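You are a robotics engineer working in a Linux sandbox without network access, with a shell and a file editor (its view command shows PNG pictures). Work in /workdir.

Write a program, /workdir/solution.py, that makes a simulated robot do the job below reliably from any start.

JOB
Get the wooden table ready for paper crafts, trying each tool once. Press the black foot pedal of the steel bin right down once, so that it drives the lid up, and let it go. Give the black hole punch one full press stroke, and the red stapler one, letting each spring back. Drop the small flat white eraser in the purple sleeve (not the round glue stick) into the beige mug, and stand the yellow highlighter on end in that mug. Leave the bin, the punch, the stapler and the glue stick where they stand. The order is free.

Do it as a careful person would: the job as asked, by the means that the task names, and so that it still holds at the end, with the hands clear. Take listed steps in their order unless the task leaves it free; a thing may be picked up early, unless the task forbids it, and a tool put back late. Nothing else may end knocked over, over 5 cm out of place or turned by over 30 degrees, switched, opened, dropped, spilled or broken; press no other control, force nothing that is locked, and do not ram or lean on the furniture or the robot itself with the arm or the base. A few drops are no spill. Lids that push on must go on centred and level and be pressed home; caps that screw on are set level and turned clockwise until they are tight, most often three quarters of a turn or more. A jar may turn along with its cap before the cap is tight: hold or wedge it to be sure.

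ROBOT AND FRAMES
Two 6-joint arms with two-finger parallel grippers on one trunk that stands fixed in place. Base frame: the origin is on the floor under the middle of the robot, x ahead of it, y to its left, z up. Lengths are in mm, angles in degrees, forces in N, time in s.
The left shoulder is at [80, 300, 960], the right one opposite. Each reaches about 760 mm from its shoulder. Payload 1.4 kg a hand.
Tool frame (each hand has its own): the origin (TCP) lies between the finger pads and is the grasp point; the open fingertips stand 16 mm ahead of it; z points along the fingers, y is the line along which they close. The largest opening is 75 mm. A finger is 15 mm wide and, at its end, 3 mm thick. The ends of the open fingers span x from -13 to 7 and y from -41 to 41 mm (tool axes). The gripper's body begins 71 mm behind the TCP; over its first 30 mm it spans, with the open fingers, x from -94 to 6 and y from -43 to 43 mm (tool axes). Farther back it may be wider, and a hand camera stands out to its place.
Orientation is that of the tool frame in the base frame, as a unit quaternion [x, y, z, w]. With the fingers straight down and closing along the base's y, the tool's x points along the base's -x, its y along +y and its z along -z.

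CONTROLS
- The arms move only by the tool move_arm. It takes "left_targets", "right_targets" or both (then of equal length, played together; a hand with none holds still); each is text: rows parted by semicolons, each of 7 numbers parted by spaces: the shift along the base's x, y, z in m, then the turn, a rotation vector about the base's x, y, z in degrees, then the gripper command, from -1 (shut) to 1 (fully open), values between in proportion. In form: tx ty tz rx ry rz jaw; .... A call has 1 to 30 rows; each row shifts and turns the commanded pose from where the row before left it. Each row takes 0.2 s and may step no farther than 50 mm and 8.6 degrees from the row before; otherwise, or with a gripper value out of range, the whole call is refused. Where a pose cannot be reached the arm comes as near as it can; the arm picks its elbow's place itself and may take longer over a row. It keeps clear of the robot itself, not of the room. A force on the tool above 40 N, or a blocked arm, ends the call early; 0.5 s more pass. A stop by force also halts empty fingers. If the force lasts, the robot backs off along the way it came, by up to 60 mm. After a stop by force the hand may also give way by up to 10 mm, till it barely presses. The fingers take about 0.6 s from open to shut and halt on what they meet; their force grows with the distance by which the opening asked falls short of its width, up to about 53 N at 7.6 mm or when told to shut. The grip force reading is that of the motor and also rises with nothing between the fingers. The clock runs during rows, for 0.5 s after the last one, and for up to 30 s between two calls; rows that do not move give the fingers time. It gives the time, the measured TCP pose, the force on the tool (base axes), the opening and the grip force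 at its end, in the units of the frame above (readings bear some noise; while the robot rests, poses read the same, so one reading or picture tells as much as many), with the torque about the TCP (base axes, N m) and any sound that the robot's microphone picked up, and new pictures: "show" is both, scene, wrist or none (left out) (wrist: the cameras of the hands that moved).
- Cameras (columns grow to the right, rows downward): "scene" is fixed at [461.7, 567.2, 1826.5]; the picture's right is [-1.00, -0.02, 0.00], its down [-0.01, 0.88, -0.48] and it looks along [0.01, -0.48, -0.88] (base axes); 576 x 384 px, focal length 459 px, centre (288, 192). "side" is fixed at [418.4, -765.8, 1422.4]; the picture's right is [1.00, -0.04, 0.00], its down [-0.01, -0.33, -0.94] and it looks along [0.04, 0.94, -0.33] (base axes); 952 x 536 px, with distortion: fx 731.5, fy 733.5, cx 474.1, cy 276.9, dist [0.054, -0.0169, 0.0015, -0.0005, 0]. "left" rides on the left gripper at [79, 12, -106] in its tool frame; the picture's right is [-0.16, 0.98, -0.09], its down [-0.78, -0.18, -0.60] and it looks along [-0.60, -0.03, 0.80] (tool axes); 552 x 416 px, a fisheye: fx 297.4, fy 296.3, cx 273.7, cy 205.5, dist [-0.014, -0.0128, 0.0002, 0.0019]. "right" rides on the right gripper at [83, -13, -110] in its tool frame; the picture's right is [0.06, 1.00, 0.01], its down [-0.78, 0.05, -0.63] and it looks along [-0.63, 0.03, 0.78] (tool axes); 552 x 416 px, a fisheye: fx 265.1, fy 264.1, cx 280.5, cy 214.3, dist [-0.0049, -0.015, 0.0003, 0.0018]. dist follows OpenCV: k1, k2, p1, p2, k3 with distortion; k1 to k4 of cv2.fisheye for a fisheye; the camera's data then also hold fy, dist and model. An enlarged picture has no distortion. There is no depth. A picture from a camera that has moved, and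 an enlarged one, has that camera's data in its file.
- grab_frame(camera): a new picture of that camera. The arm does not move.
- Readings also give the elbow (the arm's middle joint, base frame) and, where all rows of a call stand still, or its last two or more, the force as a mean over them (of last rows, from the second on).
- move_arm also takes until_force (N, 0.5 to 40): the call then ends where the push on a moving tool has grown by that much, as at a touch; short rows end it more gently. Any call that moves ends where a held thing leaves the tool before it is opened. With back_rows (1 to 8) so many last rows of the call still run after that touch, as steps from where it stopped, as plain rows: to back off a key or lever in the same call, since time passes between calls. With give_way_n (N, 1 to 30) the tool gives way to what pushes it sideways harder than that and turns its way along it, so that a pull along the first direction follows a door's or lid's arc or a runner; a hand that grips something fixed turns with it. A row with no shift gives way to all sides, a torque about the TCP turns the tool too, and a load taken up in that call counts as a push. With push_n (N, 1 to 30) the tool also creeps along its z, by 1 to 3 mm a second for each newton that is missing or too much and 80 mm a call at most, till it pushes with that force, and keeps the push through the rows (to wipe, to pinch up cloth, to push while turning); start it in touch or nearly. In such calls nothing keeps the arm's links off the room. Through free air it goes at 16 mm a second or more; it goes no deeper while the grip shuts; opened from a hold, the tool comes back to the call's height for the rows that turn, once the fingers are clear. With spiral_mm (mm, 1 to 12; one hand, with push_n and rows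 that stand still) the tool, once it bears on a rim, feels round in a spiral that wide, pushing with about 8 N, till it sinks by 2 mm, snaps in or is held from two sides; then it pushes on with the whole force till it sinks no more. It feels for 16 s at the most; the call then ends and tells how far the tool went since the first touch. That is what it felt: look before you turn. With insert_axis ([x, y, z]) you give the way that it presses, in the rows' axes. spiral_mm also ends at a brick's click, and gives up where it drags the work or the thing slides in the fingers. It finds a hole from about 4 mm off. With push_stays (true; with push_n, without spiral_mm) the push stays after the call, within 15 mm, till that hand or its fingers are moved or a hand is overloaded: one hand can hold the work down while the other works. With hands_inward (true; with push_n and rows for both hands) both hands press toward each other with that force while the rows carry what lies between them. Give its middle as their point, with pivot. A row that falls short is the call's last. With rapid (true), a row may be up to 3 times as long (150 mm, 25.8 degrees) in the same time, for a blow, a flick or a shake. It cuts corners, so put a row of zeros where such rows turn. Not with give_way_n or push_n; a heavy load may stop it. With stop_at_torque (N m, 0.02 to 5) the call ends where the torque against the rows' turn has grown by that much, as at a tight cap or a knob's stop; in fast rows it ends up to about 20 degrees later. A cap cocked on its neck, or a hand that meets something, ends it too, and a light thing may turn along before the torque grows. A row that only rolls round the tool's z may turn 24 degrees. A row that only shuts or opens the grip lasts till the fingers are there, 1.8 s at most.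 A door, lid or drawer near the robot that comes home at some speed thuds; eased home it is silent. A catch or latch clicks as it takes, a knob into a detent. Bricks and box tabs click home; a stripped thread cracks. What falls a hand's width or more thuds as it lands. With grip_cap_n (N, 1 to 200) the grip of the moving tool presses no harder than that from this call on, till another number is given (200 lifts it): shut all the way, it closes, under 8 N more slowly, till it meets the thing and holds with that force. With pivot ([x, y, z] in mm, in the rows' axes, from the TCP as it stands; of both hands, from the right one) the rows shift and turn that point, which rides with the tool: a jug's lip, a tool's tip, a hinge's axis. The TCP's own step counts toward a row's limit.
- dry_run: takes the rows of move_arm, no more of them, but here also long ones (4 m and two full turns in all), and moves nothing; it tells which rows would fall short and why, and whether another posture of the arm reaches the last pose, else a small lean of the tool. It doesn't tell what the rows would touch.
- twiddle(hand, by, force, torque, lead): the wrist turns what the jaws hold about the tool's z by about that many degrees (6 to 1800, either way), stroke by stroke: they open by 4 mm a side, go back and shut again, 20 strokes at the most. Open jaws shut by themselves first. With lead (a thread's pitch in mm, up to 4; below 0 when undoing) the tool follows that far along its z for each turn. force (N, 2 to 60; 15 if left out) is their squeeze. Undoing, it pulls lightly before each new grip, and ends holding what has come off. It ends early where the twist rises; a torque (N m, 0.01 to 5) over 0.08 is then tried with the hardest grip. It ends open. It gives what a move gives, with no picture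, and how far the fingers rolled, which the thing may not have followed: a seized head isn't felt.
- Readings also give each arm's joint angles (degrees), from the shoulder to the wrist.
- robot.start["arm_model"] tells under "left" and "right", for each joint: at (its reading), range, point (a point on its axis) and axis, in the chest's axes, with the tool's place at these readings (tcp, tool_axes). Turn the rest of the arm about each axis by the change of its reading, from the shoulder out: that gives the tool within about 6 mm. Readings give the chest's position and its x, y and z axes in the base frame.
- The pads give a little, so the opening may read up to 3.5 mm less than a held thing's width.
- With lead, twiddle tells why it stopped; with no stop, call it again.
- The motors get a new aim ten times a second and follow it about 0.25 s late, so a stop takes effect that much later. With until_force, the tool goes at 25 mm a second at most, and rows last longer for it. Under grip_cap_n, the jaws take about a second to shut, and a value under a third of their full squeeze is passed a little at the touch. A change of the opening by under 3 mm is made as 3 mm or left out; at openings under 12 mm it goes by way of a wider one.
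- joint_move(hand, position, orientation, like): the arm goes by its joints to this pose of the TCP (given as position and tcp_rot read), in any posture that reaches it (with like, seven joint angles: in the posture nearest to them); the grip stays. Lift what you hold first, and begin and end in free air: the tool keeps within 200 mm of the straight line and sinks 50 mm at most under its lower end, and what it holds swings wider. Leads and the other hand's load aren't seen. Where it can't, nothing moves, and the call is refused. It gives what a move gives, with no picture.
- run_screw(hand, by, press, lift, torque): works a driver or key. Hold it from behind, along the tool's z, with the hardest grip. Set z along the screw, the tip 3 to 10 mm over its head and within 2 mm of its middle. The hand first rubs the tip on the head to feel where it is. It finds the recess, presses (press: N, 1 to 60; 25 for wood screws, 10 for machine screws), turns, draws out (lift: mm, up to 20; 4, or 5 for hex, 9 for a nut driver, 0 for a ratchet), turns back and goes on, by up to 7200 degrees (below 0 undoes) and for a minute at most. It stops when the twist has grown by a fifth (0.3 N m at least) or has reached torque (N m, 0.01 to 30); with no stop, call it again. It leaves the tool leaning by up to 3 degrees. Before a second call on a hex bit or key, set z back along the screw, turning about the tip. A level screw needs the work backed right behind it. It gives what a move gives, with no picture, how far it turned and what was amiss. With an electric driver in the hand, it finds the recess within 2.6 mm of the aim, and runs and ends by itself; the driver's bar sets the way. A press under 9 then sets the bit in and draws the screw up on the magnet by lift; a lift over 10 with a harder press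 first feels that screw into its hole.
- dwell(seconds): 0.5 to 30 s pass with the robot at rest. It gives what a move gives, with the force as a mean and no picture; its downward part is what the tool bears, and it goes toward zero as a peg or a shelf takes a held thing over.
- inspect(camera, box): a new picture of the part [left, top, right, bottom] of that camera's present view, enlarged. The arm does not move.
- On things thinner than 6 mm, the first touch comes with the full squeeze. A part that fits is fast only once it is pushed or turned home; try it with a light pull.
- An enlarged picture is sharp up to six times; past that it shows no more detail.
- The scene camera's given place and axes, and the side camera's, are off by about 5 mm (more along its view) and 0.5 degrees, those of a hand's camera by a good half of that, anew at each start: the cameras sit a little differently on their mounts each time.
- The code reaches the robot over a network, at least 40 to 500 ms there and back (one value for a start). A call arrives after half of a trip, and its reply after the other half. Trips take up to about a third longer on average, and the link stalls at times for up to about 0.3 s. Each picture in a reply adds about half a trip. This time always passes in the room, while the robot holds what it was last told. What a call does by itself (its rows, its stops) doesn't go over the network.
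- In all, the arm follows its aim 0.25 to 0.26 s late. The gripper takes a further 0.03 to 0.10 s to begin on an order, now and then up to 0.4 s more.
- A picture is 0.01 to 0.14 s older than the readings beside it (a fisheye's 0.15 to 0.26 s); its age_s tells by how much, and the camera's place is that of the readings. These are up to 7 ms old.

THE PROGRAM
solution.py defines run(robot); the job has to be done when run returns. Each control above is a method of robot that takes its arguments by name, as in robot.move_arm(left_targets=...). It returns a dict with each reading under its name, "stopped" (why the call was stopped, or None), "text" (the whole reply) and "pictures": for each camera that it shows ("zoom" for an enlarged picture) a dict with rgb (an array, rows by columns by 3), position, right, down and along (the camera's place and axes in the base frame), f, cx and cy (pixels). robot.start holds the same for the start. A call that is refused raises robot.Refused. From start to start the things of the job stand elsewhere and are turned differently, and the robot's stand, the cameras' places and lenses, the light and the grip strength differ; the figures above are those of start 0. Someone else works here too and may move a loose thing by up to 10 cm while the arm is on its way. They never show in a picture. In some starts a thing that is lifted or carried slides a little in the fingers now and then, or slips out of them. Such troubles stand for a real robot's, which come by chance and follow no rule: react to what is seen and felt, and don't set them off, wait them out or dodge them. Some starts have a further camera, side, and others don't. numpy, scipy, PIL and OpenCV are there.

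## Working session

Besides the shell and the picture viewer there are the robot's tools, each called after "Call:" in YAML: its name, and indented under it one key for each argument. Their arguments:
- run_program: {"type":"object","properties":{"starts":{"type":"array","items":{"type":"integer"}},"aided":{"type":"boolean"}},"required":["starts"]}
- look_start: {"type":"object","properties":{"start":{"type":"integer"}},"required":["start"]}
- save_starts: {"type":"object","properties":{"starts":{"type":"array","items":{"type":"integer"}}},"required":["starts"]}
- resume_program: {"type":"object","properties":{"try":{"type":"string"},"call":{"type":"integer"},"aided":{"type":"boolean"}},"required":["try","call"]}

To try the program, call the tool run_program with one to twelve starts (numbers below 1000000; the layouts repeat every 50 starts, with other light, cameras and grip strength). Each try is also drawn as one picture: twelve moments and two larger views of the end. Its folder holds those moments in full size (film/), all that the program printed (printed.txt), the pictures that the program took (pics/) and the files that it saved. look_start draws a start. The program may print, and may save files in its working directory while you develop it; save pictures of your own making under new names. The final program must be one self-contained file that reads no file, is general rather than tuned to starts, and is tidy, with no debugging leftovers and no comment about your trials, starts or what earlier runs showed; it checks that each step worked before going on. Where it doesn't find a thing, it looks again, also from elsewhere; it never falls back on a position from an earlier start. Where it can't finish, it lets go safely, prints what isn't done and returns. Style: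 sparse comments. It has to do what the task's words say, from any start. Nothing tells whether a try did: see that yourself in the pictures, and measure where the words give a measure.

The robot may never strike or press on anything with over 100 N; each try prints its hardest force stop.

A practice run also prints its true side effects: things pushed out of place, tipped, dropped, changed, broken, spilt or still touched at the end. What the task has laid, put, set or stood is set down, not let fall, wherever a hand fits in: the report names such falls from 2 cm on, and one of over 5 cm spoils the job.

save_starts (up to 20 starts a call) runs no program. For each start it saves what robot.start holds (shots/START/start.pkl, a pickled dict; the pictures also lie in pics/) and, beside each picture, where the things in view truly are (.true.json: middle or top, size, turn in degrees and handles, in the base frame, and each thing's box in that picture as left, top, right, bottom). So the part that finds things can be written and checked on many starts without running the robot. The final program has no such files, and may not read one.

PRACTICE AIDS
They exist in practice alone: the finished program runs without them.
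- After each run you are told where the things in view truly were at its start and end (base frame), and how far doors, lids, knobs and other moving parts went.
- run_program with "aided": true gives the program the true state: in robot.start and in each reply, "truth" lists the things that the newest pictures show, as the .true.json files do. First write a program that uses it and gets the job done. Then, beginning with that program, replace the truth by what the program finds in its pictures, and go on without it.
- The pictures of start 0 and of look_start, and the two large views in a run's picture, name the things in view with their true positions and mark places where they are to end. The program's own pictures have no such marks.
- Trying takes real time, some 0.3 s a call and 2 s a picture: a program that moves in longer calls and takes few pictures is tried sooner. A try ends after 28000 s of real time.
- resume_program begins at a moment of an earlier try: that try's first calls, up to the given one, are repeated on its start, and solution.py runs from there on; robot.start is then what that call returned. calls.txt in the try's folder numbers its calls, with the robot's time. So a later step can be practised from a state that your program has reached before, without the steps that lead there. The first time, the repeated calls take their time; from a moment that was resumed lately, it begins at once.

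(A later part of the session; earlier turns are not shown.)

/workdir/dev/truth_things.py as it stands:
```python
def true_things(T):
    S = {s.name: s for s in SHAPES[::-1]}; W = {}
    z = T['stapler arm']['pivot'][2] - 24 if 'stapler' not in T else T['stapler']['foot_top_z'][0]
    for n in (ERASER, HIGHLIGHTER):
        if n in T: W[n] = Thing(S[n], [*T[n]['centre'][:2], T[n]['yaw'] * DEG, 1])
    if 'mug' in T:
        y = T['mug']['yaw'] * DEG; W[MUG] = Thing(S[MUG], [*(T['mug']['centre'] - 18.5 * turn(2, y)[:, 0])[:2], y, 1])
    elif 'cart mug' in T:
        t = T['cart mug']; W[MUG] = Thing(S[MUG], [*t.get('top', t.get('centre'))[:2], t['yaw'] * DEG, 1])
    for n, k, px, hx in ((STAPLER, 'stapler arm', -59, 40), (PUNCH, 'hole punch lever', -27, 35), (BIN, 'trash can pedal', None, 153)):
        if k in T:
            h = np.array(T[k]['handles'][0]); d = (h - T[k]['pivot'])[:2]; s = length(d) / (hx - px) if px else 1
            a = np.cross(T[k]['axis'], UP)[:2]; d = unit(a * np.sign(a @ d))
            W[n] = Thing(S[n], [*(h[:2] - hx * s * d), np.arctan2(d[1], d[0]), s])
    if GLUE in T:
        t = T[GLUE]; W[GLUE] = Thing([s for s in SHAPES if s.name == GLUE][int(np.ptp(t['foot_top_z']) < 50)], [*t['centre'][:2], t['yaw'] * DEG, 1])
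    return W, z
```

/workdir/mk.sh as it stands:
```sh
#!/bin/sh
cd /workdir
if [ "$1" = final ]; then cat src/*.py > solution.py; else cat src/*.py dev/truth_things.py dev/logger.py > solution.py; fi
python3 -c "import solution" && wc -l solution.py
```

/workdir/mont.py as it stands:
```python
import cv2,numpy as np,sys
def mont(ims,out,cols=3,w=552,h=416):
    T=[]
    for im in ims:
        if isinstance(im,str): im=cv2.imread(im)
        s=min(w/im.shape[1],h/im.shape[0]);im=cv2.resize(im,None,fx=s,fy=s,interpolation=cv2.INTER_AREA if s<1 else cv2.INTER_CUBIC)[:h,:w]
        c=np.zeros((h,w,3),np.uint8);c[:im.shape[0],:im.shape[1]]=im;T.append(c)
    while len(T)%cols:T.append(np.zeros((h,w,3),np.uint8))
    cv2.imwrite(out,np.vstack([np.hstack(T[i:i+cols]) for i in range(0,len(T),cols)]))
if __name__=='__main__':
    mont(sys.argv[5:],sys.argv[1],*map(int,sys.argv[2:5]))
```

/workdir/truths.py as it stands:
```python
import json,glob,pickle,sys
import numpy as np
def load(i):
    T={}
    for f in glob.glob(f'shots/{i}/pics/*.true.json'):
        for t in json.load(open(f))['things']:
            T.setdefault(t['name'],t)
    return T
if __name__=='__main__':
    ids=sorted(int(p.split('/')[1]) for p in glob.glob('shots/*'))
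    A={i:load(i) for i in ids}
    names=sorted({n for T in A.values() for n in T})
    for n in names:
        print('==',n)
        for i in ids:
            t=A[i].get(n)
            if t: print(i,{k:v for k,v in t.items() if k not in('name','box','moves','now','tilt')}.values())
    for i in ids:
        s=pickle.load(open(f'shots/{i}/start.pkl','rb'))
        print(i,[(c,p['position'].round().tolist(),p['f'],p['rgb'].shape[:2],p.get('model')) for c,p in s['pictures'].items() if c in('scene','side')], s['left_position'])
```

View /workdir/runs/064_start39/film.png

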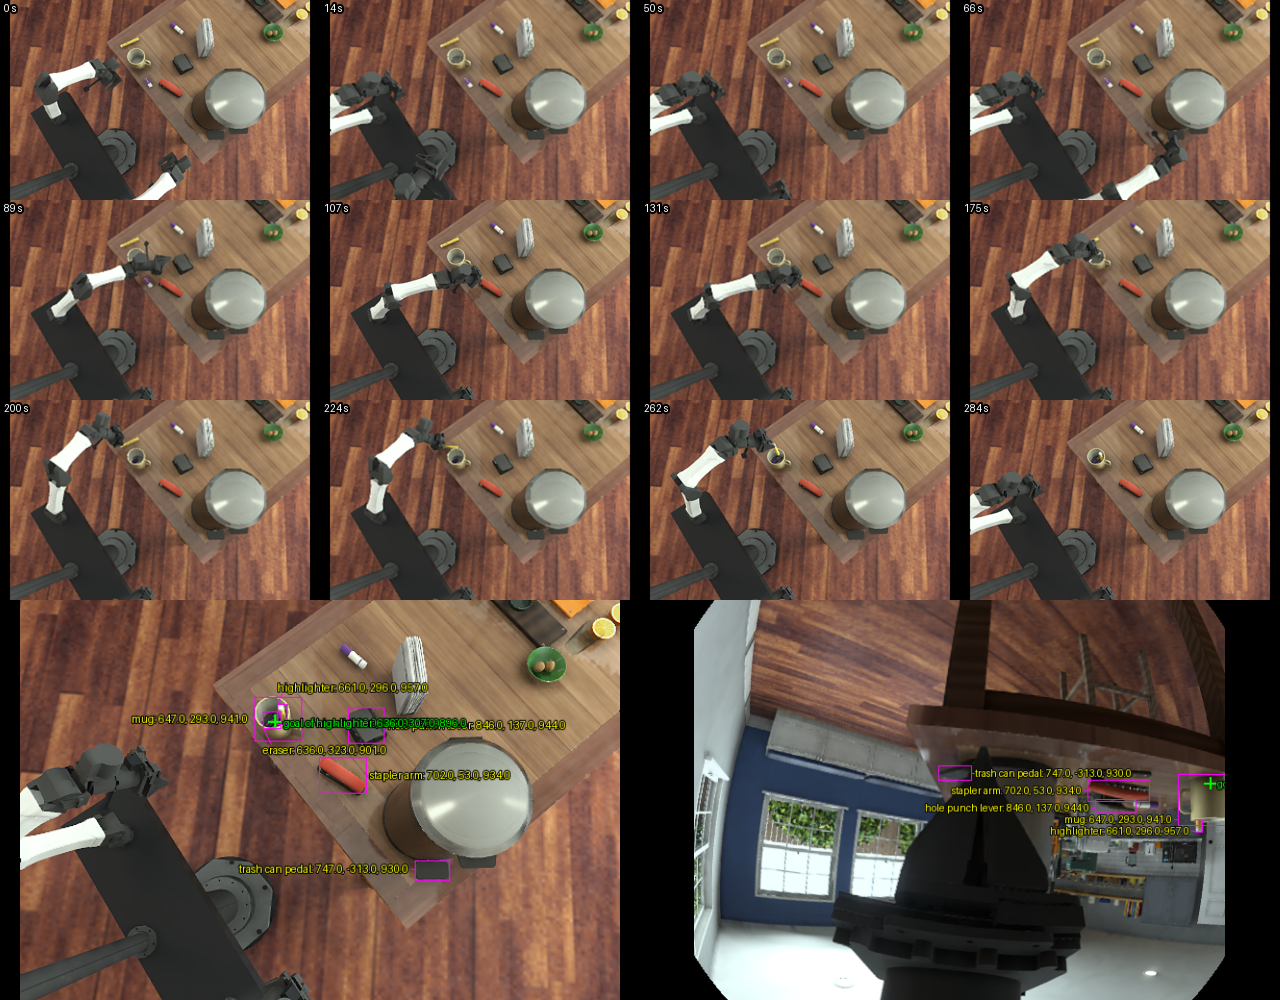

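View /workdir/runs/064_start47/film.png

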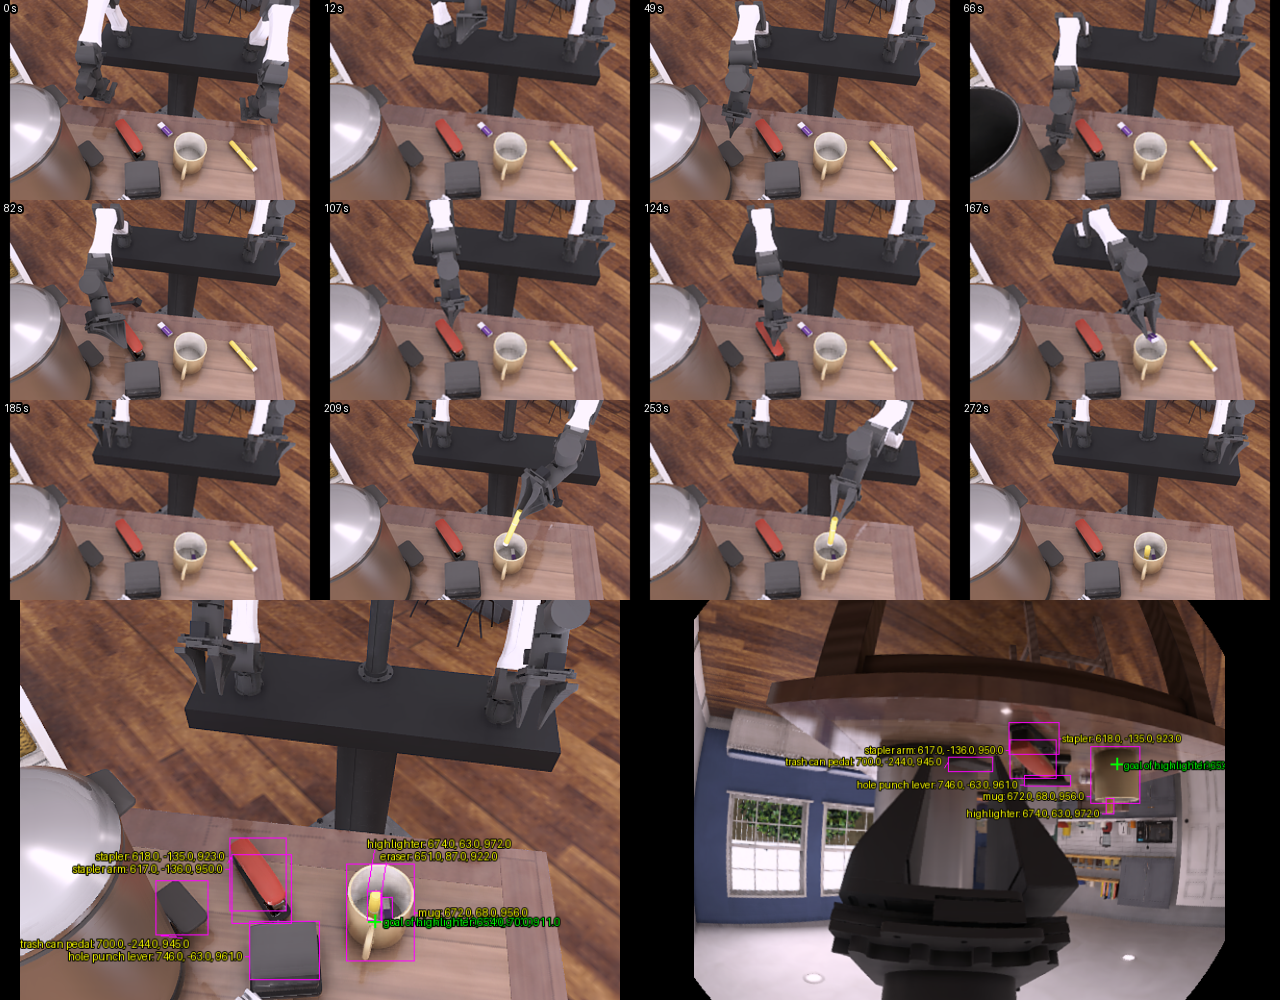

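```bash
cd /workdir; ls runs/064_start39 runs/064_start39/film; ls runs/064_start39/pics | grep png | tr '\n' ' '; cut -c1-150 runs/064_start39/calls.txt | sed -n 1,75p; cat dev/logger.py; cat dev/pressonly.py
```

```text
runs/064_start39:
calls.txt
film
film.png
pics
printed.txt
solution.py

runs/064_start39/film:
00_0s.png
01_14s.png
02_50s.png
03_66s.png
04_89s.png
05_107s.png
06_131s.png
07_175s.png
08_200s.png
09_224s.png
10_262s.png
11_284s.png
000_left.png 000_right.png 000_scene.png 000_side.png 006_scene.png 007_side.png 011_right.png 014_right.png 020_left.png 023_left.png 027_left.png 032_right.png 033_scene.png 037_right.png 057_left.png 058_scene.png 061_left.png 069_left.png 070_scene.png 073_left.png 091_left.png 092_scene.png 098_left.png 109_left.png 110_scene.png 114_left.png 115_scene.png 120_left.png 124_left.png 125_scene.png 129_left.png 148_left.png 149_scene.png 150_side.png 153_left.png 154_scene.png 158_left.png 167_left.png 168_scene.png 169_zoom.png 170_zoom.png 173_left.png 174_scene.png 175_side.png 180_left.png 1 1.7 s move_arm
2 3.7 s move_arm
3 5.2 s move_arm
4 7.0 s move_arm
5 7.2 s grab_frame
6 7.5 s grab_frame
7 12.2 s move_arm
8 13.5 s dwell
9 13.7 s grab_frame
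10 15.8 s move_arm
11 17.1 s dwell
12 17.3 s grab_frame
13 20.4 s move_arm
14 24.7 s move_arm
15 26.0 s dwell
16 26.4 s grab_frame
17 28.5 s move_arm
18 29.8 s dwell
19 30.0 s grab_frame
20 32.4 s move_arm
21 33.7 s dwell
22 33.9 s grab_frame
23 50.2 s move_arm
24 53.3 s move_arm
25 54.6 s dwell
26 54.8 s grab_frame
27 55.2 s grab_frame
28 57.0 s move_arm
29 58.2 s move_arm
30 59.1 s move_arm
31 59.3 s grab_frame
32 60.3 s move_arm
33 61.7 s move_arm
34 63.2 s move_arm
35 64.5 s move_arm
36 65.8 s move_arm
37 67.2 s move_arm
38 68.7 s move_arm
39 70.0 s move_arm
40 73.4 s move_arm
41 75.1 s dwell
42 80.2 s move_arm
43 83.7 s move_arm
44 88.6 s move_arm
45 89.8 s dwell
46 90.0 s grab_frame
47 90.5 s grab_frame
48 92.3 s move_arm
49 93.6 s move_arm
50 93.8 s grab_frame
51 96.3 s move_arm
52 97.8 s move_arm
53 98.8 s joint_move
54 105.0 s move_arm
55 106.3 s dwell
56 106.5 s grab_frame
57 107.0 s grab_frame
58 108.9 s move_arm
59 109.8 s move_arm
60 110.0 s grab_frame
61 111.6 s move_arm
62 113.1 s move_arm
63 114.4 s move_arm
64 115.7 s move_arm
65 117.0 s move_arm
66 118.3 s move_arm
67 119.7 s move_arm
68 121.0 s move_arm
69 123.9 s move_arm
70 125.7 s dwell
71 130.6 s move_arm
72 152.6 s move_arm
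73 153.9 s dwell
74 154.1 s grab_frame
75 154.7 s grab_frame


import pickle, traceback
NO_SIDE = False
LOG = dict(views=[], truth={}, notes=[])
np.set_printoptions(precision=1, suppress=True, linewidth=190)
def note(*a):
    LOG['notes'].append(f"[{LOG.get('calls', 0)}|{len(LOG['views']) - 2}] " + ' '.join(map(str, a)))
def hook(cls, name, before=None, after=None):
    f = getattr(cls, name)
    def g(*a, **k):
        if before: before(*a, **k)
        r = f(*a, **k)
        if after: after(r, *a, **k)
        return r
    setattr(cls, name, g)
def _view(self, camera, picture):
    pic = dict(picture); pic['rgb'] = cv2.imencode('.png', picture['rgb'])[1]
    LOG['views'].append((camera, pic, [(a.reading.copy(), a.opening) for a in self.arms], dict(LOG['truth']), len(self.views), list(self.things), LOG.get('hold')))
hook(Scene, 'add_view', _view)
def _err(sc, n):
    try:
        W, z = true_things(LOG['truth']); d = sc.things[n].place - W[n].place
        return f'err({d[0]:.0f},{d[1]:.0f},{sc.table - z:.0f},{(d[2] / DEG + 180) % 360 - 180:.0f})'
    except KeyError: return ''
hook(Scene, 'find', None, lambda r, s, n, *a: note('find', n, r and s.things[n].place, _err(s, n)))
hook(Workshop, 'all_in_place', None, lambda r, s, a, n, **k: note('in place', n, r, {k[:3]: s.scene.votes(k) for k in s.scene.things}, _err(s.scene, n)))
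def _plan(p, s, n, *a):
    R = np.reshape(p.turns, (-1, 3, 3))[-1]; LOG['plan'] = p; LOG['scene'] = s.scene; LOG['hold'] = p.hold and tuple(p.hold)
    note('plan', n, p.arm.side, f'cost {p.cost:.0f} tilt {tilt(R):.0f} bank {np.arcsin(R[2, 1]) / DEG:.0f}', p.hold and round(p.hold.angle / DEG), p.direct, p.hold and f'inset {p.hold.middle[0] / np.cos(p.hold.angle):.0f}' or '', p.way(s.scene.table)[-1] / DEG)
hook(Workshop, 'approach', None, _plan)
def _moved(r, a, *x, **k):
    p = LOG.get('plan')
    if not p or p.arm is not a: return
    P, R = a.pose(a.q); d = P - p.goal(LOG['scene'].table)
    if length(d) > 60: return
    n = p.thing.shape.name; T = LOG['truth']; key = {BIN: 'trash can pedal', PUNCH: 'hole punch lever', STAPLER: 'stapler arm'}.get(n)
    R0 = np.reshape(p.turns, (-1, 3, 3))[-1]
    extra = (T.get(key, {}).get('now'), T.get('trash can lid', {}).get('now') if n == BIN else '', f"F={np.array(LOG.get('forces', [])[1:])}") if key else ()
    note('   at', d @ turn(2, p.thing.place[2]), f'rot {angle_between(R, R0) / DEG:.0f} lag {angle_between(R, a.pose(a.aim)[1]) / DEG:.0f} aimz {a.pose(a.aim)[0][2] - P[2]:.0f} open {a.opening}', LOG['last'].get(a.side + '_ft_force'), *extra, LOG['last'].get('sound', ''))
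    LOG['forces'] = []
hook(Arm, 'follow', None, _moved)
hook(Arm, 'rest', None, _moved)
hook(Arm, 'strained', lambda a, q, f: q.ndim == 1 and LOG.setdefault('forces', []).append(round(-f[2], 1)))
hook(Workshop, 'still_there', None, lambda r, s, a, n: r or note('GONE', n))
def _inhand(r, s, a, h):
    p, R = a.pose(a.q); T = LOG['truth']; e = ''
    if h.name in T and 'mug' in T:
        W, z = true_things(T); e = (T[h.name]['centre'] + np.r_[(s.things[MUG].place - W[MUG].place)[:2], s.table - z] - p) @ R
    note('in hand', h.name, h.middle, round(h.angle / DEG), '->', r.middle, round(r.angle / DEG), 'true', e)
hook(Scene, 'in_hand', None, _inhand)
def _floor(r, s, v, n):
    T = LOG['truth']; e = ''
    if n in T and 'mug' in T: e = np.r_[T[n]['centre'][:2] - true_things(T)[0][MUG].place[:2], T[n]['yaw'] % 360]
    note('on floor', np.r_[r[:2], r[2] / DEG], 'true', e, 'eye', v.eye - s.things[MUG].point(s.table))
hook(Scene, 'on_mug_floor', None, _floor)
hook(Scene, 'shows_in_mug', None, lambda r, s, v, n: note('shows', n, r))
hook(Workshop, 'bear_down', None, lambda r, s, p, t, a: note('depths', p.thing.shape.name, '' if r else 'SLID', p.arm.heard.replace('heard', ''), '[0]'))
hook(Workshop, 'lay_down', lambda s: (note('LAY'), LOG.pop('plan', 0)))
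hook(Trouble, '__init__', lambda s, *a: note('TROUBLE', *a))

class Spy:
    def __init__(s, r):
        if NO_SIDE: r.start['pictures'].pop('side', 0)
        s.r = r; s.start = r.start; s.Refused = r.Refused; s.note(r.start); LOG['start'] = r.start; LOG['calls'] = 0
    def note(s, reply):
        LOG['calls'] = LOG.get('calls', 0) + 1
        for t in reply.get('truth') or []:
            o = LOG['truth'].get(t['name'])
            if o and 'size' in t and 'centre' in t and length(np.subtract(t['centre'], o['centre'])) > 1.5: note('      truth', t['name'], o['centre'], '->', t['centre'], t['yaw'], t['tilt'], t['foot_top_z'])
            LOG['truth'][t['name']] = t
        odd = [l for l in reply.get('text', '').split('\n') if l and not l.startswith(('left_', 'right_', 'chest', 'clock', 'taken')) and 'joints allow' not in l and not l.startswith('stops so far')]
        if odd: note('ODD', *odd)
        LOG['last'] = reply
        return reply
    def __getattr__(s, k):
        return lambda **kw: s.note(getattr(s.r, k)(**kw))

_run = run
def run(robot):
    try: _run(Spy(robot))
    except Exception: traceback.print_exc(limit=-3); note(traceback.format_exc())
    finally:
        LOG.pop('plan', 0); LOG.pop('scene', 0)
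        pickle.dump(LOG, open('log.pkl', 'wb')); open('notes.txt', 'w').write('\n'.join(LOG['notes']) + '\n')
def _letgo(s, p, into=None):
    if into and p.hold.name == HIGHLIGHTER:
        up = -p.turns @ p.hold.axis; end = p.hold.middle + 61 * p.hold.axis
        note('STAND lean', up[-1, :2] / DEG, 'at top', up[0, :2] / DEG, 'foot', p.offsets[-1] + p.turns[-1] @ end, 'closing', p.turns[-1][:, 1], 'mug', p.thing.place[:2], 'holds', round(p.hold.angle / DEG), round(s.held.hold.angle / DEG))
hook(Workshop, 'let_go', _letgo)

def _run(robot):
    shop = Workshop(robot)
    shop.survey()
    for name in ONLY: attempt(3, shop.press, name)
def _joints(r, a, *x, **k):
    if LOG.get('plan'): note('        q', a.q / DEG, 'aim-q', (a.aim - a.q) / DEG, 'T', LOG['last'].get(a.side + '_wrist_torque'), LOG['last'].get(a.side + '_joint angles'))
hook(Arm, 'follow', None, _joints)
```

```bash
cd /workdir; ./mk.sh; cat dev/pressonly.py >> solution.py; echo "ONLY = [PUNCH]" >> solution.py; python mont.py /tmp/m39.png 2 640 480 runs/064_start39/film/04_89s.png runs/064_start39/pics/061_left.png runs/064_start39/pics/058_scene.png runs/064_start39/pics/000_side.png; cat runs/064_start39/printed.txt
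```

```text
1620 solution.py
the left arm stopped in row 6 (left hand): the arm was blocked (forearm on something outside); the commanded pose is now the measured one
no hand can get at the hole punch
no hand can get at the hole punch
no hand can get at the hole punch
Not done: pressing the hole punch
```

View /tmp/m39.png

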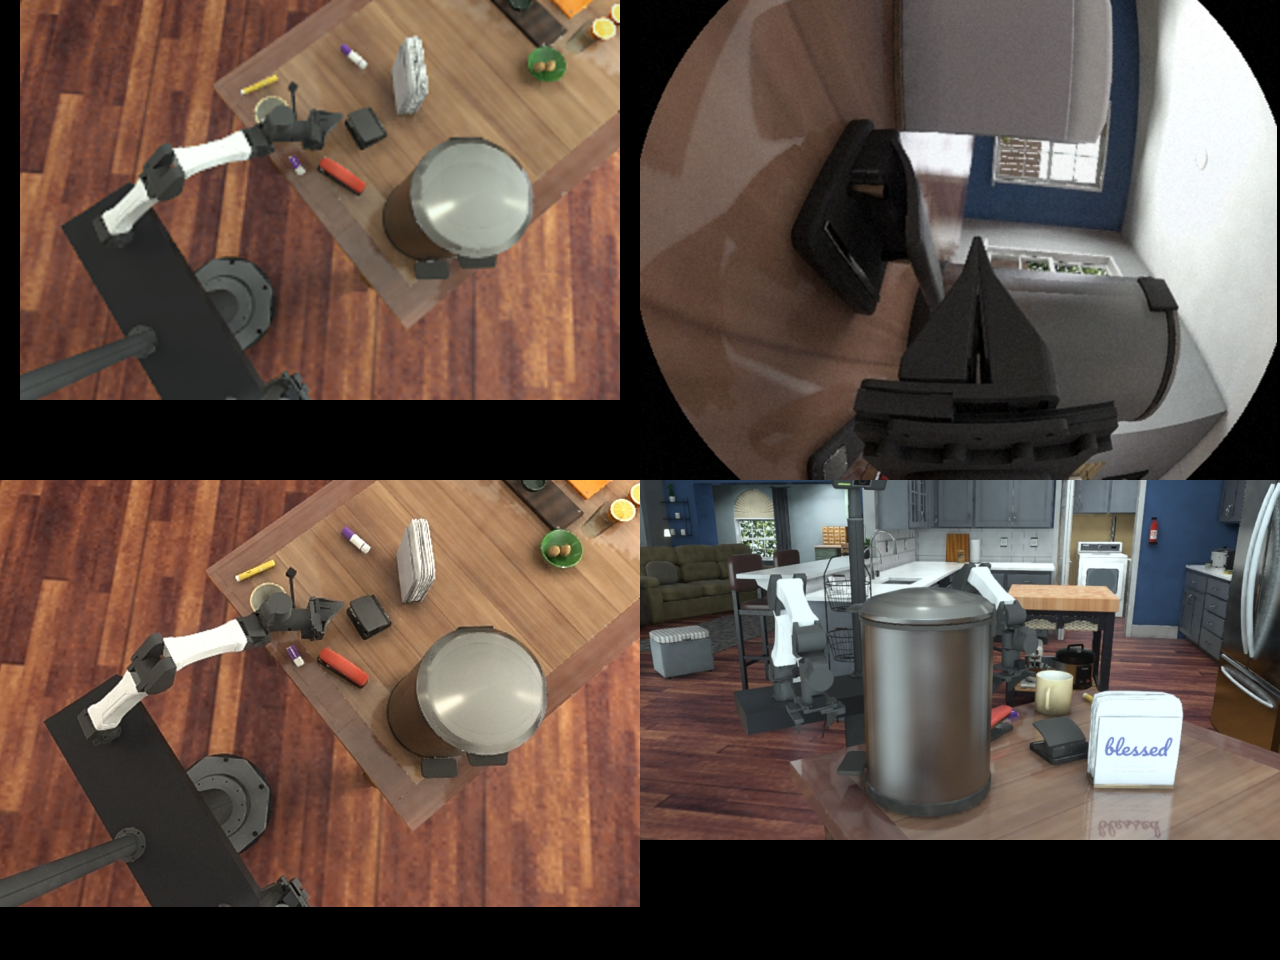

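Call:
run_program:
  starts: [39,89,139]
  aided: true

```text
start 39: the program ran to its end; ended at 80 s after 39 calls; force stops 0; side effects: none; picture: runs/065_start39/film.png
truly, at the start (base frame, mm): trash can pedal middle [747.0, -313.0, 930.0], turned to -0.0 degrees (shut 0.0, open 6.0); hole punch lever middle [846.0, 137.0, 944.0], turned to -0.0 degrees (shut 0.0, open 16.0); stapler arm middle [702.0, 53.0, 934.0], turned to -0.0 degrees (shut 0.0, open 9.0); eraser middle [615.0, 163.0, 896.0], turned -94.0 degrees; cart mug top [636.0, 307.0, 896.0], turned -53.0 degrees; highlighter middle [668.0, 447.0, 899.0], turned -10.0 degrees; mug middle [647.0, 293.0, 941.0], turned -53.0 degrees; stapler middle [702.0, 55.0, 907.0], turned -68.0 degrees
truly, at the end (base frame, mm): trash can pedal middle [747.0, -313.0, 930.0], turned to -0.0 degrees (shut 0.0, open 6.0); hole punch lever middle [848.0, 136.0, 944.0], turned to -0.0 degrees (shut 0.0, open 16.0); stapler arm middle [702.0, 53.0, 934.0], turned to -0.0 degrees (shut 0.0, open 9.0); eraser middle [615.0, 163.0, 896.0], turned -94.0 degrees; cart mug top [636.0, 307.0, 896.0], turned -53.0 degrees; highlighter middle [668.0, 447.0, 899.0], turned -10.0 degrees; hole punch middle [857.0, 135.0, 908.0], turned -96.0 degrees; stapler middle [702.0, 55.0, 907.0], turned -68.0 degrees; mug middle [647.0, 293.0, 941.0], turned -53.0 degrees; napkin holder middle [1024.0, 166.0, 966.0], turned 60.0 degrees; stack of napkins middle [1024.0, 166.0, 986.0], turned 60.0 degrees; glue stick middle [967.0, 354.0, 902.0], turned -169.0 degrees; trash can middle [831.0, -189.0, 1063.0], turned -34.0 degrees
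truly, parts that move: trash can pedal turns from 0 (shut) to 6 (open) degrees: -0 at the start, -0 to -0 on the way, -0 at the end; hole punch lever turns from 0 (shut) to 16 (open) degrees: -0 at the start, -0 to 16 on the way, -0 at the end; stapler arm turns from 0 (shut) to 9 (open) degrees: -0 at the start, -0 to -0 on the way, -0 at the end; trash can lid turns from 0 (shut) to 94 (open) degrees: -0 at the start, -0 to -0 on the way, -0 at the end

start 89: the program ran to its end; ended at 70 s after 40 calls; force stops 0; side effects: none; picture: runs/065_start89/film.png
truly, at the start (base frame, mm): trash can pedal middle [747.0, -313.0, 930.0], turned to -0.0 degrees (shut 0.0, open 6.0); hole punch lever middle [846.0, 137.0, 944.0], turned to -0.0 degrees (shut 0.0, open 16.0); stapler arm middle [702.0, 53.0, 934.0], turned to -0.0 degrees (shut 0.0, open 9.0); eraser middle [615.0, 163.0, 896.0], turned -94.0 degrees; cart mug top [636.0, 307.0, 896.0], turned -53.0 degrees; highlighter middle [668.0, 447.0, 899.0], turned -10.0 degrees; mug middle [647.0, 293.0, 941.0], turned -53.0 degrees; stapler middle [702.0, 55.0, 907.0], turned -68.0 degrees
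truly, at the end (base frame, mm): trash can pedal middle [747.0, -313.0, 930.0], turned to -0.0 degrees (shut 0.0, open 6.0); hole punch lever middle [848.0, 136.0, 944.0], turned to -0.0 degrees (shut 0.0, open 16.0); stapler arm middle [702.0, 53.0, 934.0], turned to -0.0 degrees (shut 0.0, open 9.0); eraser middle [615.0, 163.0, 896.0], turned -94.0 degrees; cart mug top [636.0, 308.0, 896.0], turned -54.0 degrees; highlighter middle [668.0, 447.0, 899.0], turned -10.0 degrees; hole punch middle [858.0, 135.0, 908.0], turned -96.0 degrees; stapler middle [702.0, 55.0, 907.0], turned -68.0 degrees; mug middle [647.0, 293.0, 941.0], turned -54.0 degrees; napkin holder middle [1024.0, 166.0, 966.0], turned 60.0 degrees; stack of napkins middle [1024.0, 166.0, 986.0], turned 60.0 degrees; glue stick middle [967.0, 354.0, 902.0], turned -169.0 degrees; trash can middle [831.0, -189.0, 1063.0], turned -34.0 degrees
truly, parts that move: trash can pedal turns from 0 (shut) to 6 (open) degrees: -0 at the start, -0 to -0 on the way, -0 at the end; hole punch lever turns from 0 (shut) to 16 (open) degrees: -0 at the start, -0 to 16 on the way, -0 at the end; stapler arm turns from 0 (shut) to 9 (open) degrees: -0 at the start, -0 to -0 on the way, -0 at the end

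start 139: the program ran to its end; ended at 75 s after 38 calls; force stops 0; side effects: none; picture: runs/065_start139/film.png
truly, at the start (base frame, mm): trash can pedal middle [747.0, -313.0, 930.0], turned to -0.0 degrees (shut 0.0, open 6.0); hole punch lever middle [846.0, 137.0, 944.0], turned to -0.0 degrees (shut 0.0, open 16.0); stapler arm middle [702.0, 53.0, 934.0], turned to -0.0 degrees (shut 0.0, open 9.0); eraser middle [615.0, 163.0, 896.0], turned -94.0 degrees; cart mug top [636.0, 307.0, 896.0], turned -53.0 degrees; highlighter middle [668.0, 447.0, 899.0], turned -10.0 degrees; mug middle [647.0, 293.0, 941.0], turned -53.0 degrees; stapler middle [702.0, 55.0, 907.0], turned -68.0 degrees
truly, at the end (base frame, mm): trash can pedal middle [747.0, -313.0, 930.0], turned to -0.0 degrees (shut 0.0, open 6.0); hole punch lever middle [849.0, 136.0, 944.0], turned to -0.0 degrees (shut 0.0, open 16.0); stapler arm middle [702.0, 53.0, 934.0], turned to -0.0 degrees (shut 0.0, open 9.0); eraser middle [615.0, 163.0, 896.0], turned -94.0 degrees; cart mug top [636.0, 308.0, 896.0], turned -53.0 degrees; highlighter middle [668.0, 447.0, 899.0], turned -10.0 degrees; hole punch middle [858.0, 135.0, 908.0], turned -96.0 degrees; stapler middle [702.0, 55.0, 907.0], turned -68.0 degrees; mug middle [647.0, 293.0, 941.0], turned -53.0 degrees; napkin holder middle [1024.0, 166.0, 966.0], turned 60.0 degrees; stack of napkins middle [1024.0, 166.0, 986.0], turned 60.0 degrees; glue stick middle [967.0, 354.0, 902.0], turned -169.0 degrees; trash can middle [831.0, -189.0, 1063.0], turned -34.0 degrees
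truly, parts that move: trash can pedal turns from 0 (shut) to 6 (open) degrees: -0 at the start, -0 to -0 on the way, -0 at the end; hole punch lever turns from 0 (shut) to 16 (open) degrees: -0 at the start, -0 to 16 on the way, -0 at the end; stapler arm turns from 0 (shut) to 9 (open) degrees: -0 at the start, -0 to -0 on the way, -0 at the end; trash can lid turns from 0 (shut) to 94 (open) degrees: -0 at the start, -0 to -0 on the way, -0 at the end
```

```bash
cd /workdir; for s in 39 89 139; do echo == $s; awk '/in place/,0' runs/065_start$s/notes.txt | cut -c1-150 | grep -v "        q " ; done; awk '/in place/,0' runs/065_start89/notes.txt | grep "        q " | cut -c1-110; cat dev/lab.py; cat dev/truth_things.py; ls dev
```

```text
== 39
[27|9] in place hole punch True {'sta': 1, 'hig': 1, 'era': 1, 'mug': 0, 'hol': 2, 'bin': 1, 'glu': 1, 'nap': 0} err(-2,0,2,-0)
[27|9] plan hole punch left cost 363 tilt 81 bank 80 None True  [ -8.1  79.3  26.6  -5.8 -21.8  90.3]
[28|9]    at [-0.1 -0.5 35.8] rot 2 lag 2 aimz -22 open 0.0 [-3.8, 1.3, 2.1] -0.0  F=[] 
[29|9]    at [-1.1  0.5  6.1] rot 2 lag 2 aimz -20 open 0.0 [-11.0, 1.3, 3.3] -0.0  F=[] 
[31|10]    at [-0.9  1.3  4.5] rot 4 lag 4 aimz -27 open 0.0 [12.6, -2.8, 0.0] 0.3  F=[] 
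[32|10]    at [0.2 0.2 3.6] rot 1 lag 10 aimz -58 open 0.0 [1.4, 0.1, 3.4] 1.0  F=[3.5] 
[33|10]    at [ 1.4  2.3 -0.5] rot 1 lag 14 aimz -95 open 0.0 [6.5, -0.9, 5.0] 3.0  F=[6.] 
[34|10]    at [ 2.2  0.1 -7.5] rot 1 lag 20 aimz -132 open 0.0 [2.2, -0.6, 8.4] 5.9  F=[8.5] 
[35|10]    at [  3.7   1.9 -15.3] rot 3 lag 25 aimz -169 open 0.0 [-8.3, 1.2, 12.3] 9.5  F=[11.] 
[36|10]    at [  5.1  -0.3 -23.1] rot 2 lag 32 aimz -204 open 0.0 [-7.5, 0.0, 14.2] 14.7  F=[13.5] 
[37|10] ODD heard: thud
[37|10]    at [  7.2   1.9 -28.3] rot 1 lag 37 aimz -221 open 0.0 [8.1, -0.6, 13.1] 16.0  F=[14.7 19.3] 
[37|10] depths hole punch  : thud [0]
[38|10]    at [  7.1   2.  -28.4] rot 1 lag 37 aimz -221 open 0.0 [5.6, 0.7, 13.7] 16.0  F=[] 
[39|10]    at [ 31.6 -13.1  13.8] rot 2 lag 2 aimz 22 open 0.0 [8.3, -2.1, -2.8] -0.0  F=[] 
== 89
[26|9] in place hole punch True {'sta': 1, 'hig': 1, 'era': 0, 'mug': 1, 'hol': 2, 'bin': 1, 'glu': 1, 'nap': 1} err(-3,2,0,0)
[26|9] plan hole punch left cost 314 tilt 81 bank 80 None True  [ -7.9  77.3  30.4  -7.6 -21.6  90.3]
[27|9]    at [-0.1 -2.6 28.9] rot 1 lag 1 aimz -15 open 0.0 [-8.4, 1.7, 2.3] -0.0  F=[] 
[28|9] ODD the left forearm leant on something, up to 6 N
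[28|9]    at [-1.5  0.7 22.5] rot 3 lag 3 aimz -29 open 0.0 [7.3, -1.2, 3.4] -0.0  F=[] 
[29|9] ODD the left forearm leant on something, up to 7 N
[29|9]    at [-0.8  1.9 22.5] rot 3 lag 3 aimz -29 open 0.0 [7.4, -1.1, 2.3] -0.0  F=[] 
[30|9] ODD the left forearm leant on something, up to 7 N
[30|9]    at [ 0.6  1.2 23.8] rot 3 lag 3 aimz -31 open 0.0 [12.7, -1.7, 2.1] -0.0  F=[] 
[32|10] ODD the left forearm leant on something, up to 7 N
[32|10]    at [-0.9  0.2  2.8] rot 4 lag 4 aimz -36 open 0.0 [-1.8, 0.3, 2.7] -0.0  F=[] 
[33|10]    at [-0.3  1.3  1. ] rot 0 lag 9 aimz -57 open 0.0 [-7.2, 1.2, 3.4] 1.0  F=[3.5] 
[34|10]    at [ 1.  -0.2 -2.4] rot 0 lag 15 aimz -96 open 0.0 [7.5, -1.5, 5.2] 2.8  F=[6.] 
[35|10]    at [ 2.   1.4 -6.3] rot 2 lag 20 aimz -134 open 0.0 [-3.9, -0.3, 9.4] 4.0  F=[8.5] 
[36|10]       truth hole punch [855.0, 136.0, 908.0] -> [857.0, 135.0, 908.0] -96.0 0 [891.0, 926.0]
[36|10]    at [  3.1  -0.5 -14.4] rot 3 lag 25 aimz -168 open 0.0 [-11.7, 1.7, 12.2] 8.2  F=[11.] 
[37|10]    at [  4.2   3.  -22.1] rot 3 lag 31 aimz -203 open 0.0 [-3.9, 1.0, 14.6] 13.4  F=[13.5] 
[38|10] ODD heard: thud
[38|10]    at [  4.9  -1.2 -29.4] rot 1 lag 37 aimz -222 open 0.0 [2.8, -1.0, 13.0] 16.0  F=[14.9 19.6] 
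[38|10] depths hole punch  : thud [0]
[39|10]    at [  4.9  -1.2 -29.2] rot 0 lag 37 aimz -222 open 0.0 [3.5, -1.2, 14.9] 16.0  F=[] 
[40|10]    at [ 32.  -12.6  12.7] rot 2 lag 2 aimz 23 open 0.0 [4.7, -1.1, -2.6] -0.0  F=[] 
== 139
[26|9] in place hole punch True {'sta': 1, 'hig': 1, 'era': 0, 'mug': 1, 'hol': 2, 'bin': 1, 'glu': 1, 'nap': 1} err(-4,2,0,-0)
[26|9] plan hole punch left cost 311 tilt 81 bank 80 None True  [ -7.9  78.3  28.2  -6.4 -21.7  90.3]
[27|9]    at [-0.6 -1.3 32.5] rot 2 lag 2 aimz -18 open 0.0 [-11.3, 2.6, 1.5] -0.0  F=[] 
[28|9]    at [-0.2  1.4  5.2] rot 2 lag 2 aimz -16 open 0.0 [-14.8, 2.2, 1.9] -0.0  F=[] 
[30|10]    at [-0.3  0.8  4.5] rot 2 lag 2 aimz -23 open 0.0 [-1.3, -0.4, 2.6] -0.0  F=[] 
[31|10]    at [0.5 0.7 2.8] rot 0 lag 9 aimz -57 open 0.0 [-2.3, 0.2, 2.2] 0.9  F=[3.5] 
[32|10]    at [ 1.8  0.5 -0.4] rot 1 lag 14 aimz -96 open 0.0 [-0.6, -0.3, 6.8] 2.1  F=[6.] 
[33|10]    at [ 2.2  0.9 -6.3] rot 2 lag 19 aimz -133 open 0.0 [-3.1, 1.2, 10.9] 5.0  F=[8.5] 
[34|10]       truth hole punch [856.0, 135.0, 908.0] -> [858.0, 135.0, 908.0] -96.0 0 [891.0, 926.0]
[34|10]    at [  3.4   0.5 -15.6] rot 3 lag 25 aimz -167 open 0.0 [-7.7, 1.7, 12.8] 10.2  F=[11.] 
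[35|10]    at [  5.3   0.9 -23.2] rot 2 lag 32 aimz -204 open 0.0 [0.4, -0.1, 13.4] 14.9  F=[13.5] 
[36|10] ODD heard: thud
[36|10]    at [  6.    0.9 -27.9] rot 1 lag 36 aimz -219 open 0.0 [4.3, -0.9, 13.5] 16.0  F=[14.5 19.1] 
[36|10] depths hole punch  : thud [0]
[37|10]    at [  6.    0.9 -27.4] rot 1 lag 36 aimz -220 open 0.0 [2.3, -0.2, 14.3] 16.0  F=[] 
[38|10]    at [ 32.3 -12.4  12.8] rot 2 lag 2 aimz 23 open 0.0 [9.5, -1.7, -2.8] -0.0  F=[] 
[27|9]         q [ -7.6  76.2  27.2  -4.4 -22.2  90. ] aim-q [-0.3  0.7  1.  -0.5  0.6  0.3] T [-0.04, 0.02, -
[28|9]         q [ -7.9  76.7  29.4  -8.8 -21.6  90. ] aim-q [-0.2  1.1  1.8  0.   0.3  0.2] T [-0.03, 0.01, 0
[29|9]         q [ -8.   76.2  30.5  -9.6 -21.7  90.1] aim-q [-0.1  0.5  2.8 -0.2  0.3  0.2] T [-0.06, -0.06, 
[30|9]         q [ -8.   75.1  32.8 -11.1 -21.7  90. ] aim-q [0.1 1.1 1.6 0.8 0.1 0.3] T [-0.05, -0.01, -0.06]
[32|10]         q [ -7.9  77.3  33.6 -14.7 -21.8  90.2] aim-q [0.1 1.5 1.5 1.  0.1 0.1] T [-0.05, -0.02, -0.02
[33|10]         q [ -8.   77.5  30.3  -8.  -21.7  90.5] aim-q [ 0.1  1.5  1.3  6.   0.1 -1.1] T [0.01, -0.06, 
[34|10]         q [ -7.9  76.9  31.6  -8.1 -21.7  90.5] aim-q [ 0.   3.3  1.7  9.2  0.2 -1.8] T [-0.02, 0.06, 
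[35|10]         q [ -7.9  77.   30.7  -5.8 -21.9  90.2] aim-q [-0.   4.6  4.1 10.1  0.3 -2.1] T [0.01, -0.02, 
[36|10]         q [ -7.8  77.   32.   -6.4 -22.1  90.2] aim-q [-0.   6.2  4.4 13.6  0.7 -2.7] T [0.03, -0.03, 
[37|10]         q [ -8.   76.9  33.9  -8.2 -22.   90.2] aim-q [ 0.1  7.2  6.  16.8  0.4 -3.3] T [-0.01, -0.07,
[38|10]         q [ -7.7  76.7  37.9 -14.  -21.9  90.5] aim-q [ 0.2  7.2  6.1 21.9  1.1 -3.9] T [0.01, -0.1, -
[40|10]         q [ -6.8  62.3  55.1 -14.8 -22.7  90.9] aim-q [ 0.2 -1.4 -0.3 -0.7 -0.2 -0.3] T [0.02, 0.1, 0.
import os;os.environ['OMP_NUM_THREADS']=os.environ['OPENBLAS_NUM_THREADS']='1'
import sys,glob,pickle,time,types;sys.path[:0]=['.','dev']
for _f in sorted(glob.glob('src/*.py')): exec(compile(open(_f).read(),_f,'exec'))
cv2.setNumThreads(1)
from mont import mont
from truths import load
np.set_printoptions(precision=1,suppress=True,linewidth=190)
exec(open('dev/truth_things.py').read())
def rebuild(path,upto=None):
    L=pickle.load(open(path+'/log.pkl','rb'));r=types.SimpleNamespace(start=L['start'])
    arms=[Arm(r,s) for s in('left','right')];sc=Scene(arms)
    if L['views'][0][0]=='left': L['views']=L['views'][2:]
    for a in arms: sc.add_view(a.side,L['start']['pictures'][a.side])
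    sc.forget_views()
    for e in L['views'][:upto]: feed(sc,e)
    return sc,L
def feed(sc,e):
    cam,pic,st=e[:3]
    for a,(q,o) in zip(sc.arms,st): a.reading,a.opening=q,o
    pic=dict(pic);pic['rgb']=cv2.imdecode(pic['rgb'],1);v=sc.add_view(cam,pic);v.rgb=pic['rgb'];return v
def draw(sc,v,things=None,k=1):
    im=cv2.resize(v.rgb[...,::-1],None,fx=k,fy=k,interpolation=cv2.INTER_CUBIC)
    m=cv2.resize(np.isnan(v.blind).astype(np.uint8),None,fx=k,fy=k)>0;im[m]=im[m]//2+np.uint8([60,0,0])
    for t in things or sc.things.values():
        if not sc.in_view(v,t): continue
        o=v.outline(t.shape,*t.frame(sc.table));c=v.contrast(o,sc.blind_to(v,t),3)[0]
        for u,cc in zip(v.project(o.points),c):
            if np.isfinite(cc): cv2.circle(im,tuple(((u+.5)*k-.5).round().astype(int).tolist()),k-1,(0,255,0) if cc>.5 else (255,0,255),-1)
    return im
def errors(sc,T):
    W,z=true_things(T);o=[f'z{sc.table-z:+.0f}']
    for n in NEEDED+[GLUE,NAPKINS]:
        t=sc.things.get(n)
        if t is None: o.append(n[:4]+':NONE');continue
        vd=[sc.verdict(v,t) for v in sc.views];s=f'+{vd.count(1)}'+(f'-{vd.count(-1)}' if -1 in vd else '')
        if n in W:
            d=t.place-W[n].place;a=(d[2]/DEG+180)%360-180
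            o.append(f'{n[:4]}{s}({d[0]:.0f},{d[1]:.0f},{a:.0f})'+('!!' if length(d[:2])>15 or abs(a)>8 and n!=GLUE else ''))
        else: o.append(n[:4]+s)
    return ' '.join(o)
def replay(path,upto):
    sc,L=rebuild(path,0);V=L['views'];n=max(i for i,v in enumerate(V) if not v[5])+1
    for e in V[:n]: feed(sc,e)
    for k in NEEDED+[GLUE,NAPKINS]: sc.find(k)
    sc.fit(sc.views,sc.things.values())
    for e in V[n:upto]:
        for k in list(sc.things):
            if k not in e[5]: del sc.things[k]
        for k in e[5]:
            if k not in sc.things: sc.find(k)
        if e[4]==0: sc.forget_views()
        v=feed(sc,e);sc.fit([v],sc.things.values())
    return sc,L
def crop(sc,v,t,r=60,out=300):
    c=v.project(t.point(sc.table,z=t.shape.spots[0].z));h=r/v.grain(t.point(sc.table));k=out/2/h
    M=np.array([[k,0,out/2-k*c[0]],[0,k,out/2-k*c[1]]]);im=cv2.warpAffine(np.ascontiguousarray(v.rgb[...,::-1]),M,(out,out),flags=cv2.INTER_CUBIC)
    o=v.outline(t.shape,*t.frame(sc.table));bl=sc.blind_to(v,t);cc=v.contrast(o,bl,3)[0]
    for u,x in zip(v.project(o.points),cc):
        cv2.circle(im,tuple((M@np.r_[u,1]).round().astype(int).tolist()),1,(255,0,0) if not np.isfinite(x) else (0,255,0) if x>.5 else (255,0,255),-1)
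    g=grade(cc[o.parts==0]);cv2.putText(im,f'{v.station[0]} {g[0]:.2f} {g[1]:.2f} {grade(cc)[1]:.2f} v{sc.verdict(v,t)} {sc.verdict(v,t,8)}',(3,14),0,.45,(0,255,255),1)
    return im
def true_things(T):
    S = {s.name: s for s in SHAPES[::-1]}; W = {}
    z = T['stapler arm']['pivot'][2] - 24 if 'stapler' not in T else T['stapler']['foot_top_z'][0]
    for n in (ERASER, HIGHLIGHTER):
        if n in T: W[n] = Thing(S[n], [*T[n]['centre'][:2], T[n]['yaw'] * DEG, 1])
    if 'mug' in T:
        y = T['mug']['yaw'] * DEG; W[MUG] = Thing(S[MUG], [*(T['mug']['centre'] - 18.5 * turn(2, y)[:, 0])[:2], y, 1])
    elif 'cart mug' in T:
        t = T['cart mug']; W[MUG] = Thing(S[MUG], [*t.get('top', t.get('centre'))[:2], t['yaw'] * DEG, 1])
    for n, k, px, hx in ((STAPLER, 'stapler arm', -59, 40), (PUNCH, 'hole punch lever', -27, 35), (BIN, 'trash can pedal', None, 153)):
        if k in T:
            h = np.array(T[k]['handles'][0]); d = (h - T[k]['pivot'])[:2]; s = length(d) / (hx - px) if px else 1
            a = np.cross(T[k]['axis'], UP)[:2]; d = unit(a * np.sign(a @ d))
            W[n] = Thing(S[n], [*(h[:2] - hx * s * d), np.arctan2(d[1], d[0]), s])
    if GLUE in T:
        t = T[GLUE]; W[GLUE] = Thing([s for s in SHAPES if s.name == GLUE][int(np.ptp(t['foot_top_z']) < 50)], [*t['centre'][:2], t['yaw'] * DEG, 1])
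    return W, z
ba.py
ba0.pkl
ba1.pkl
ba2.pkl
ba5.pkl
base.py
caltest.py
colstat.py
drift.py
ed.py
errfit.py
exp1.py
exp2.py
exp3.py
exp4.py
exp_head.py
fake.py
fingers.py
grips.py
handcheck.py
inhand.py
inmug.py
inmug2.py
inset.py
lab.py
leans.py
logger.py
near.py
pairs.pkl
pics.py
poses.py
pressonly.py
ptest.py
ptest2.py
rank.py
regress.py
regress2.py
resume.py
sec.py
shapes.py
stand.sh
sum.py
survey.py
t1.py
t2.py
t3.py
topple.py
trav.py
truth_things.py
verd.py
verd2.py
vtest.py
```

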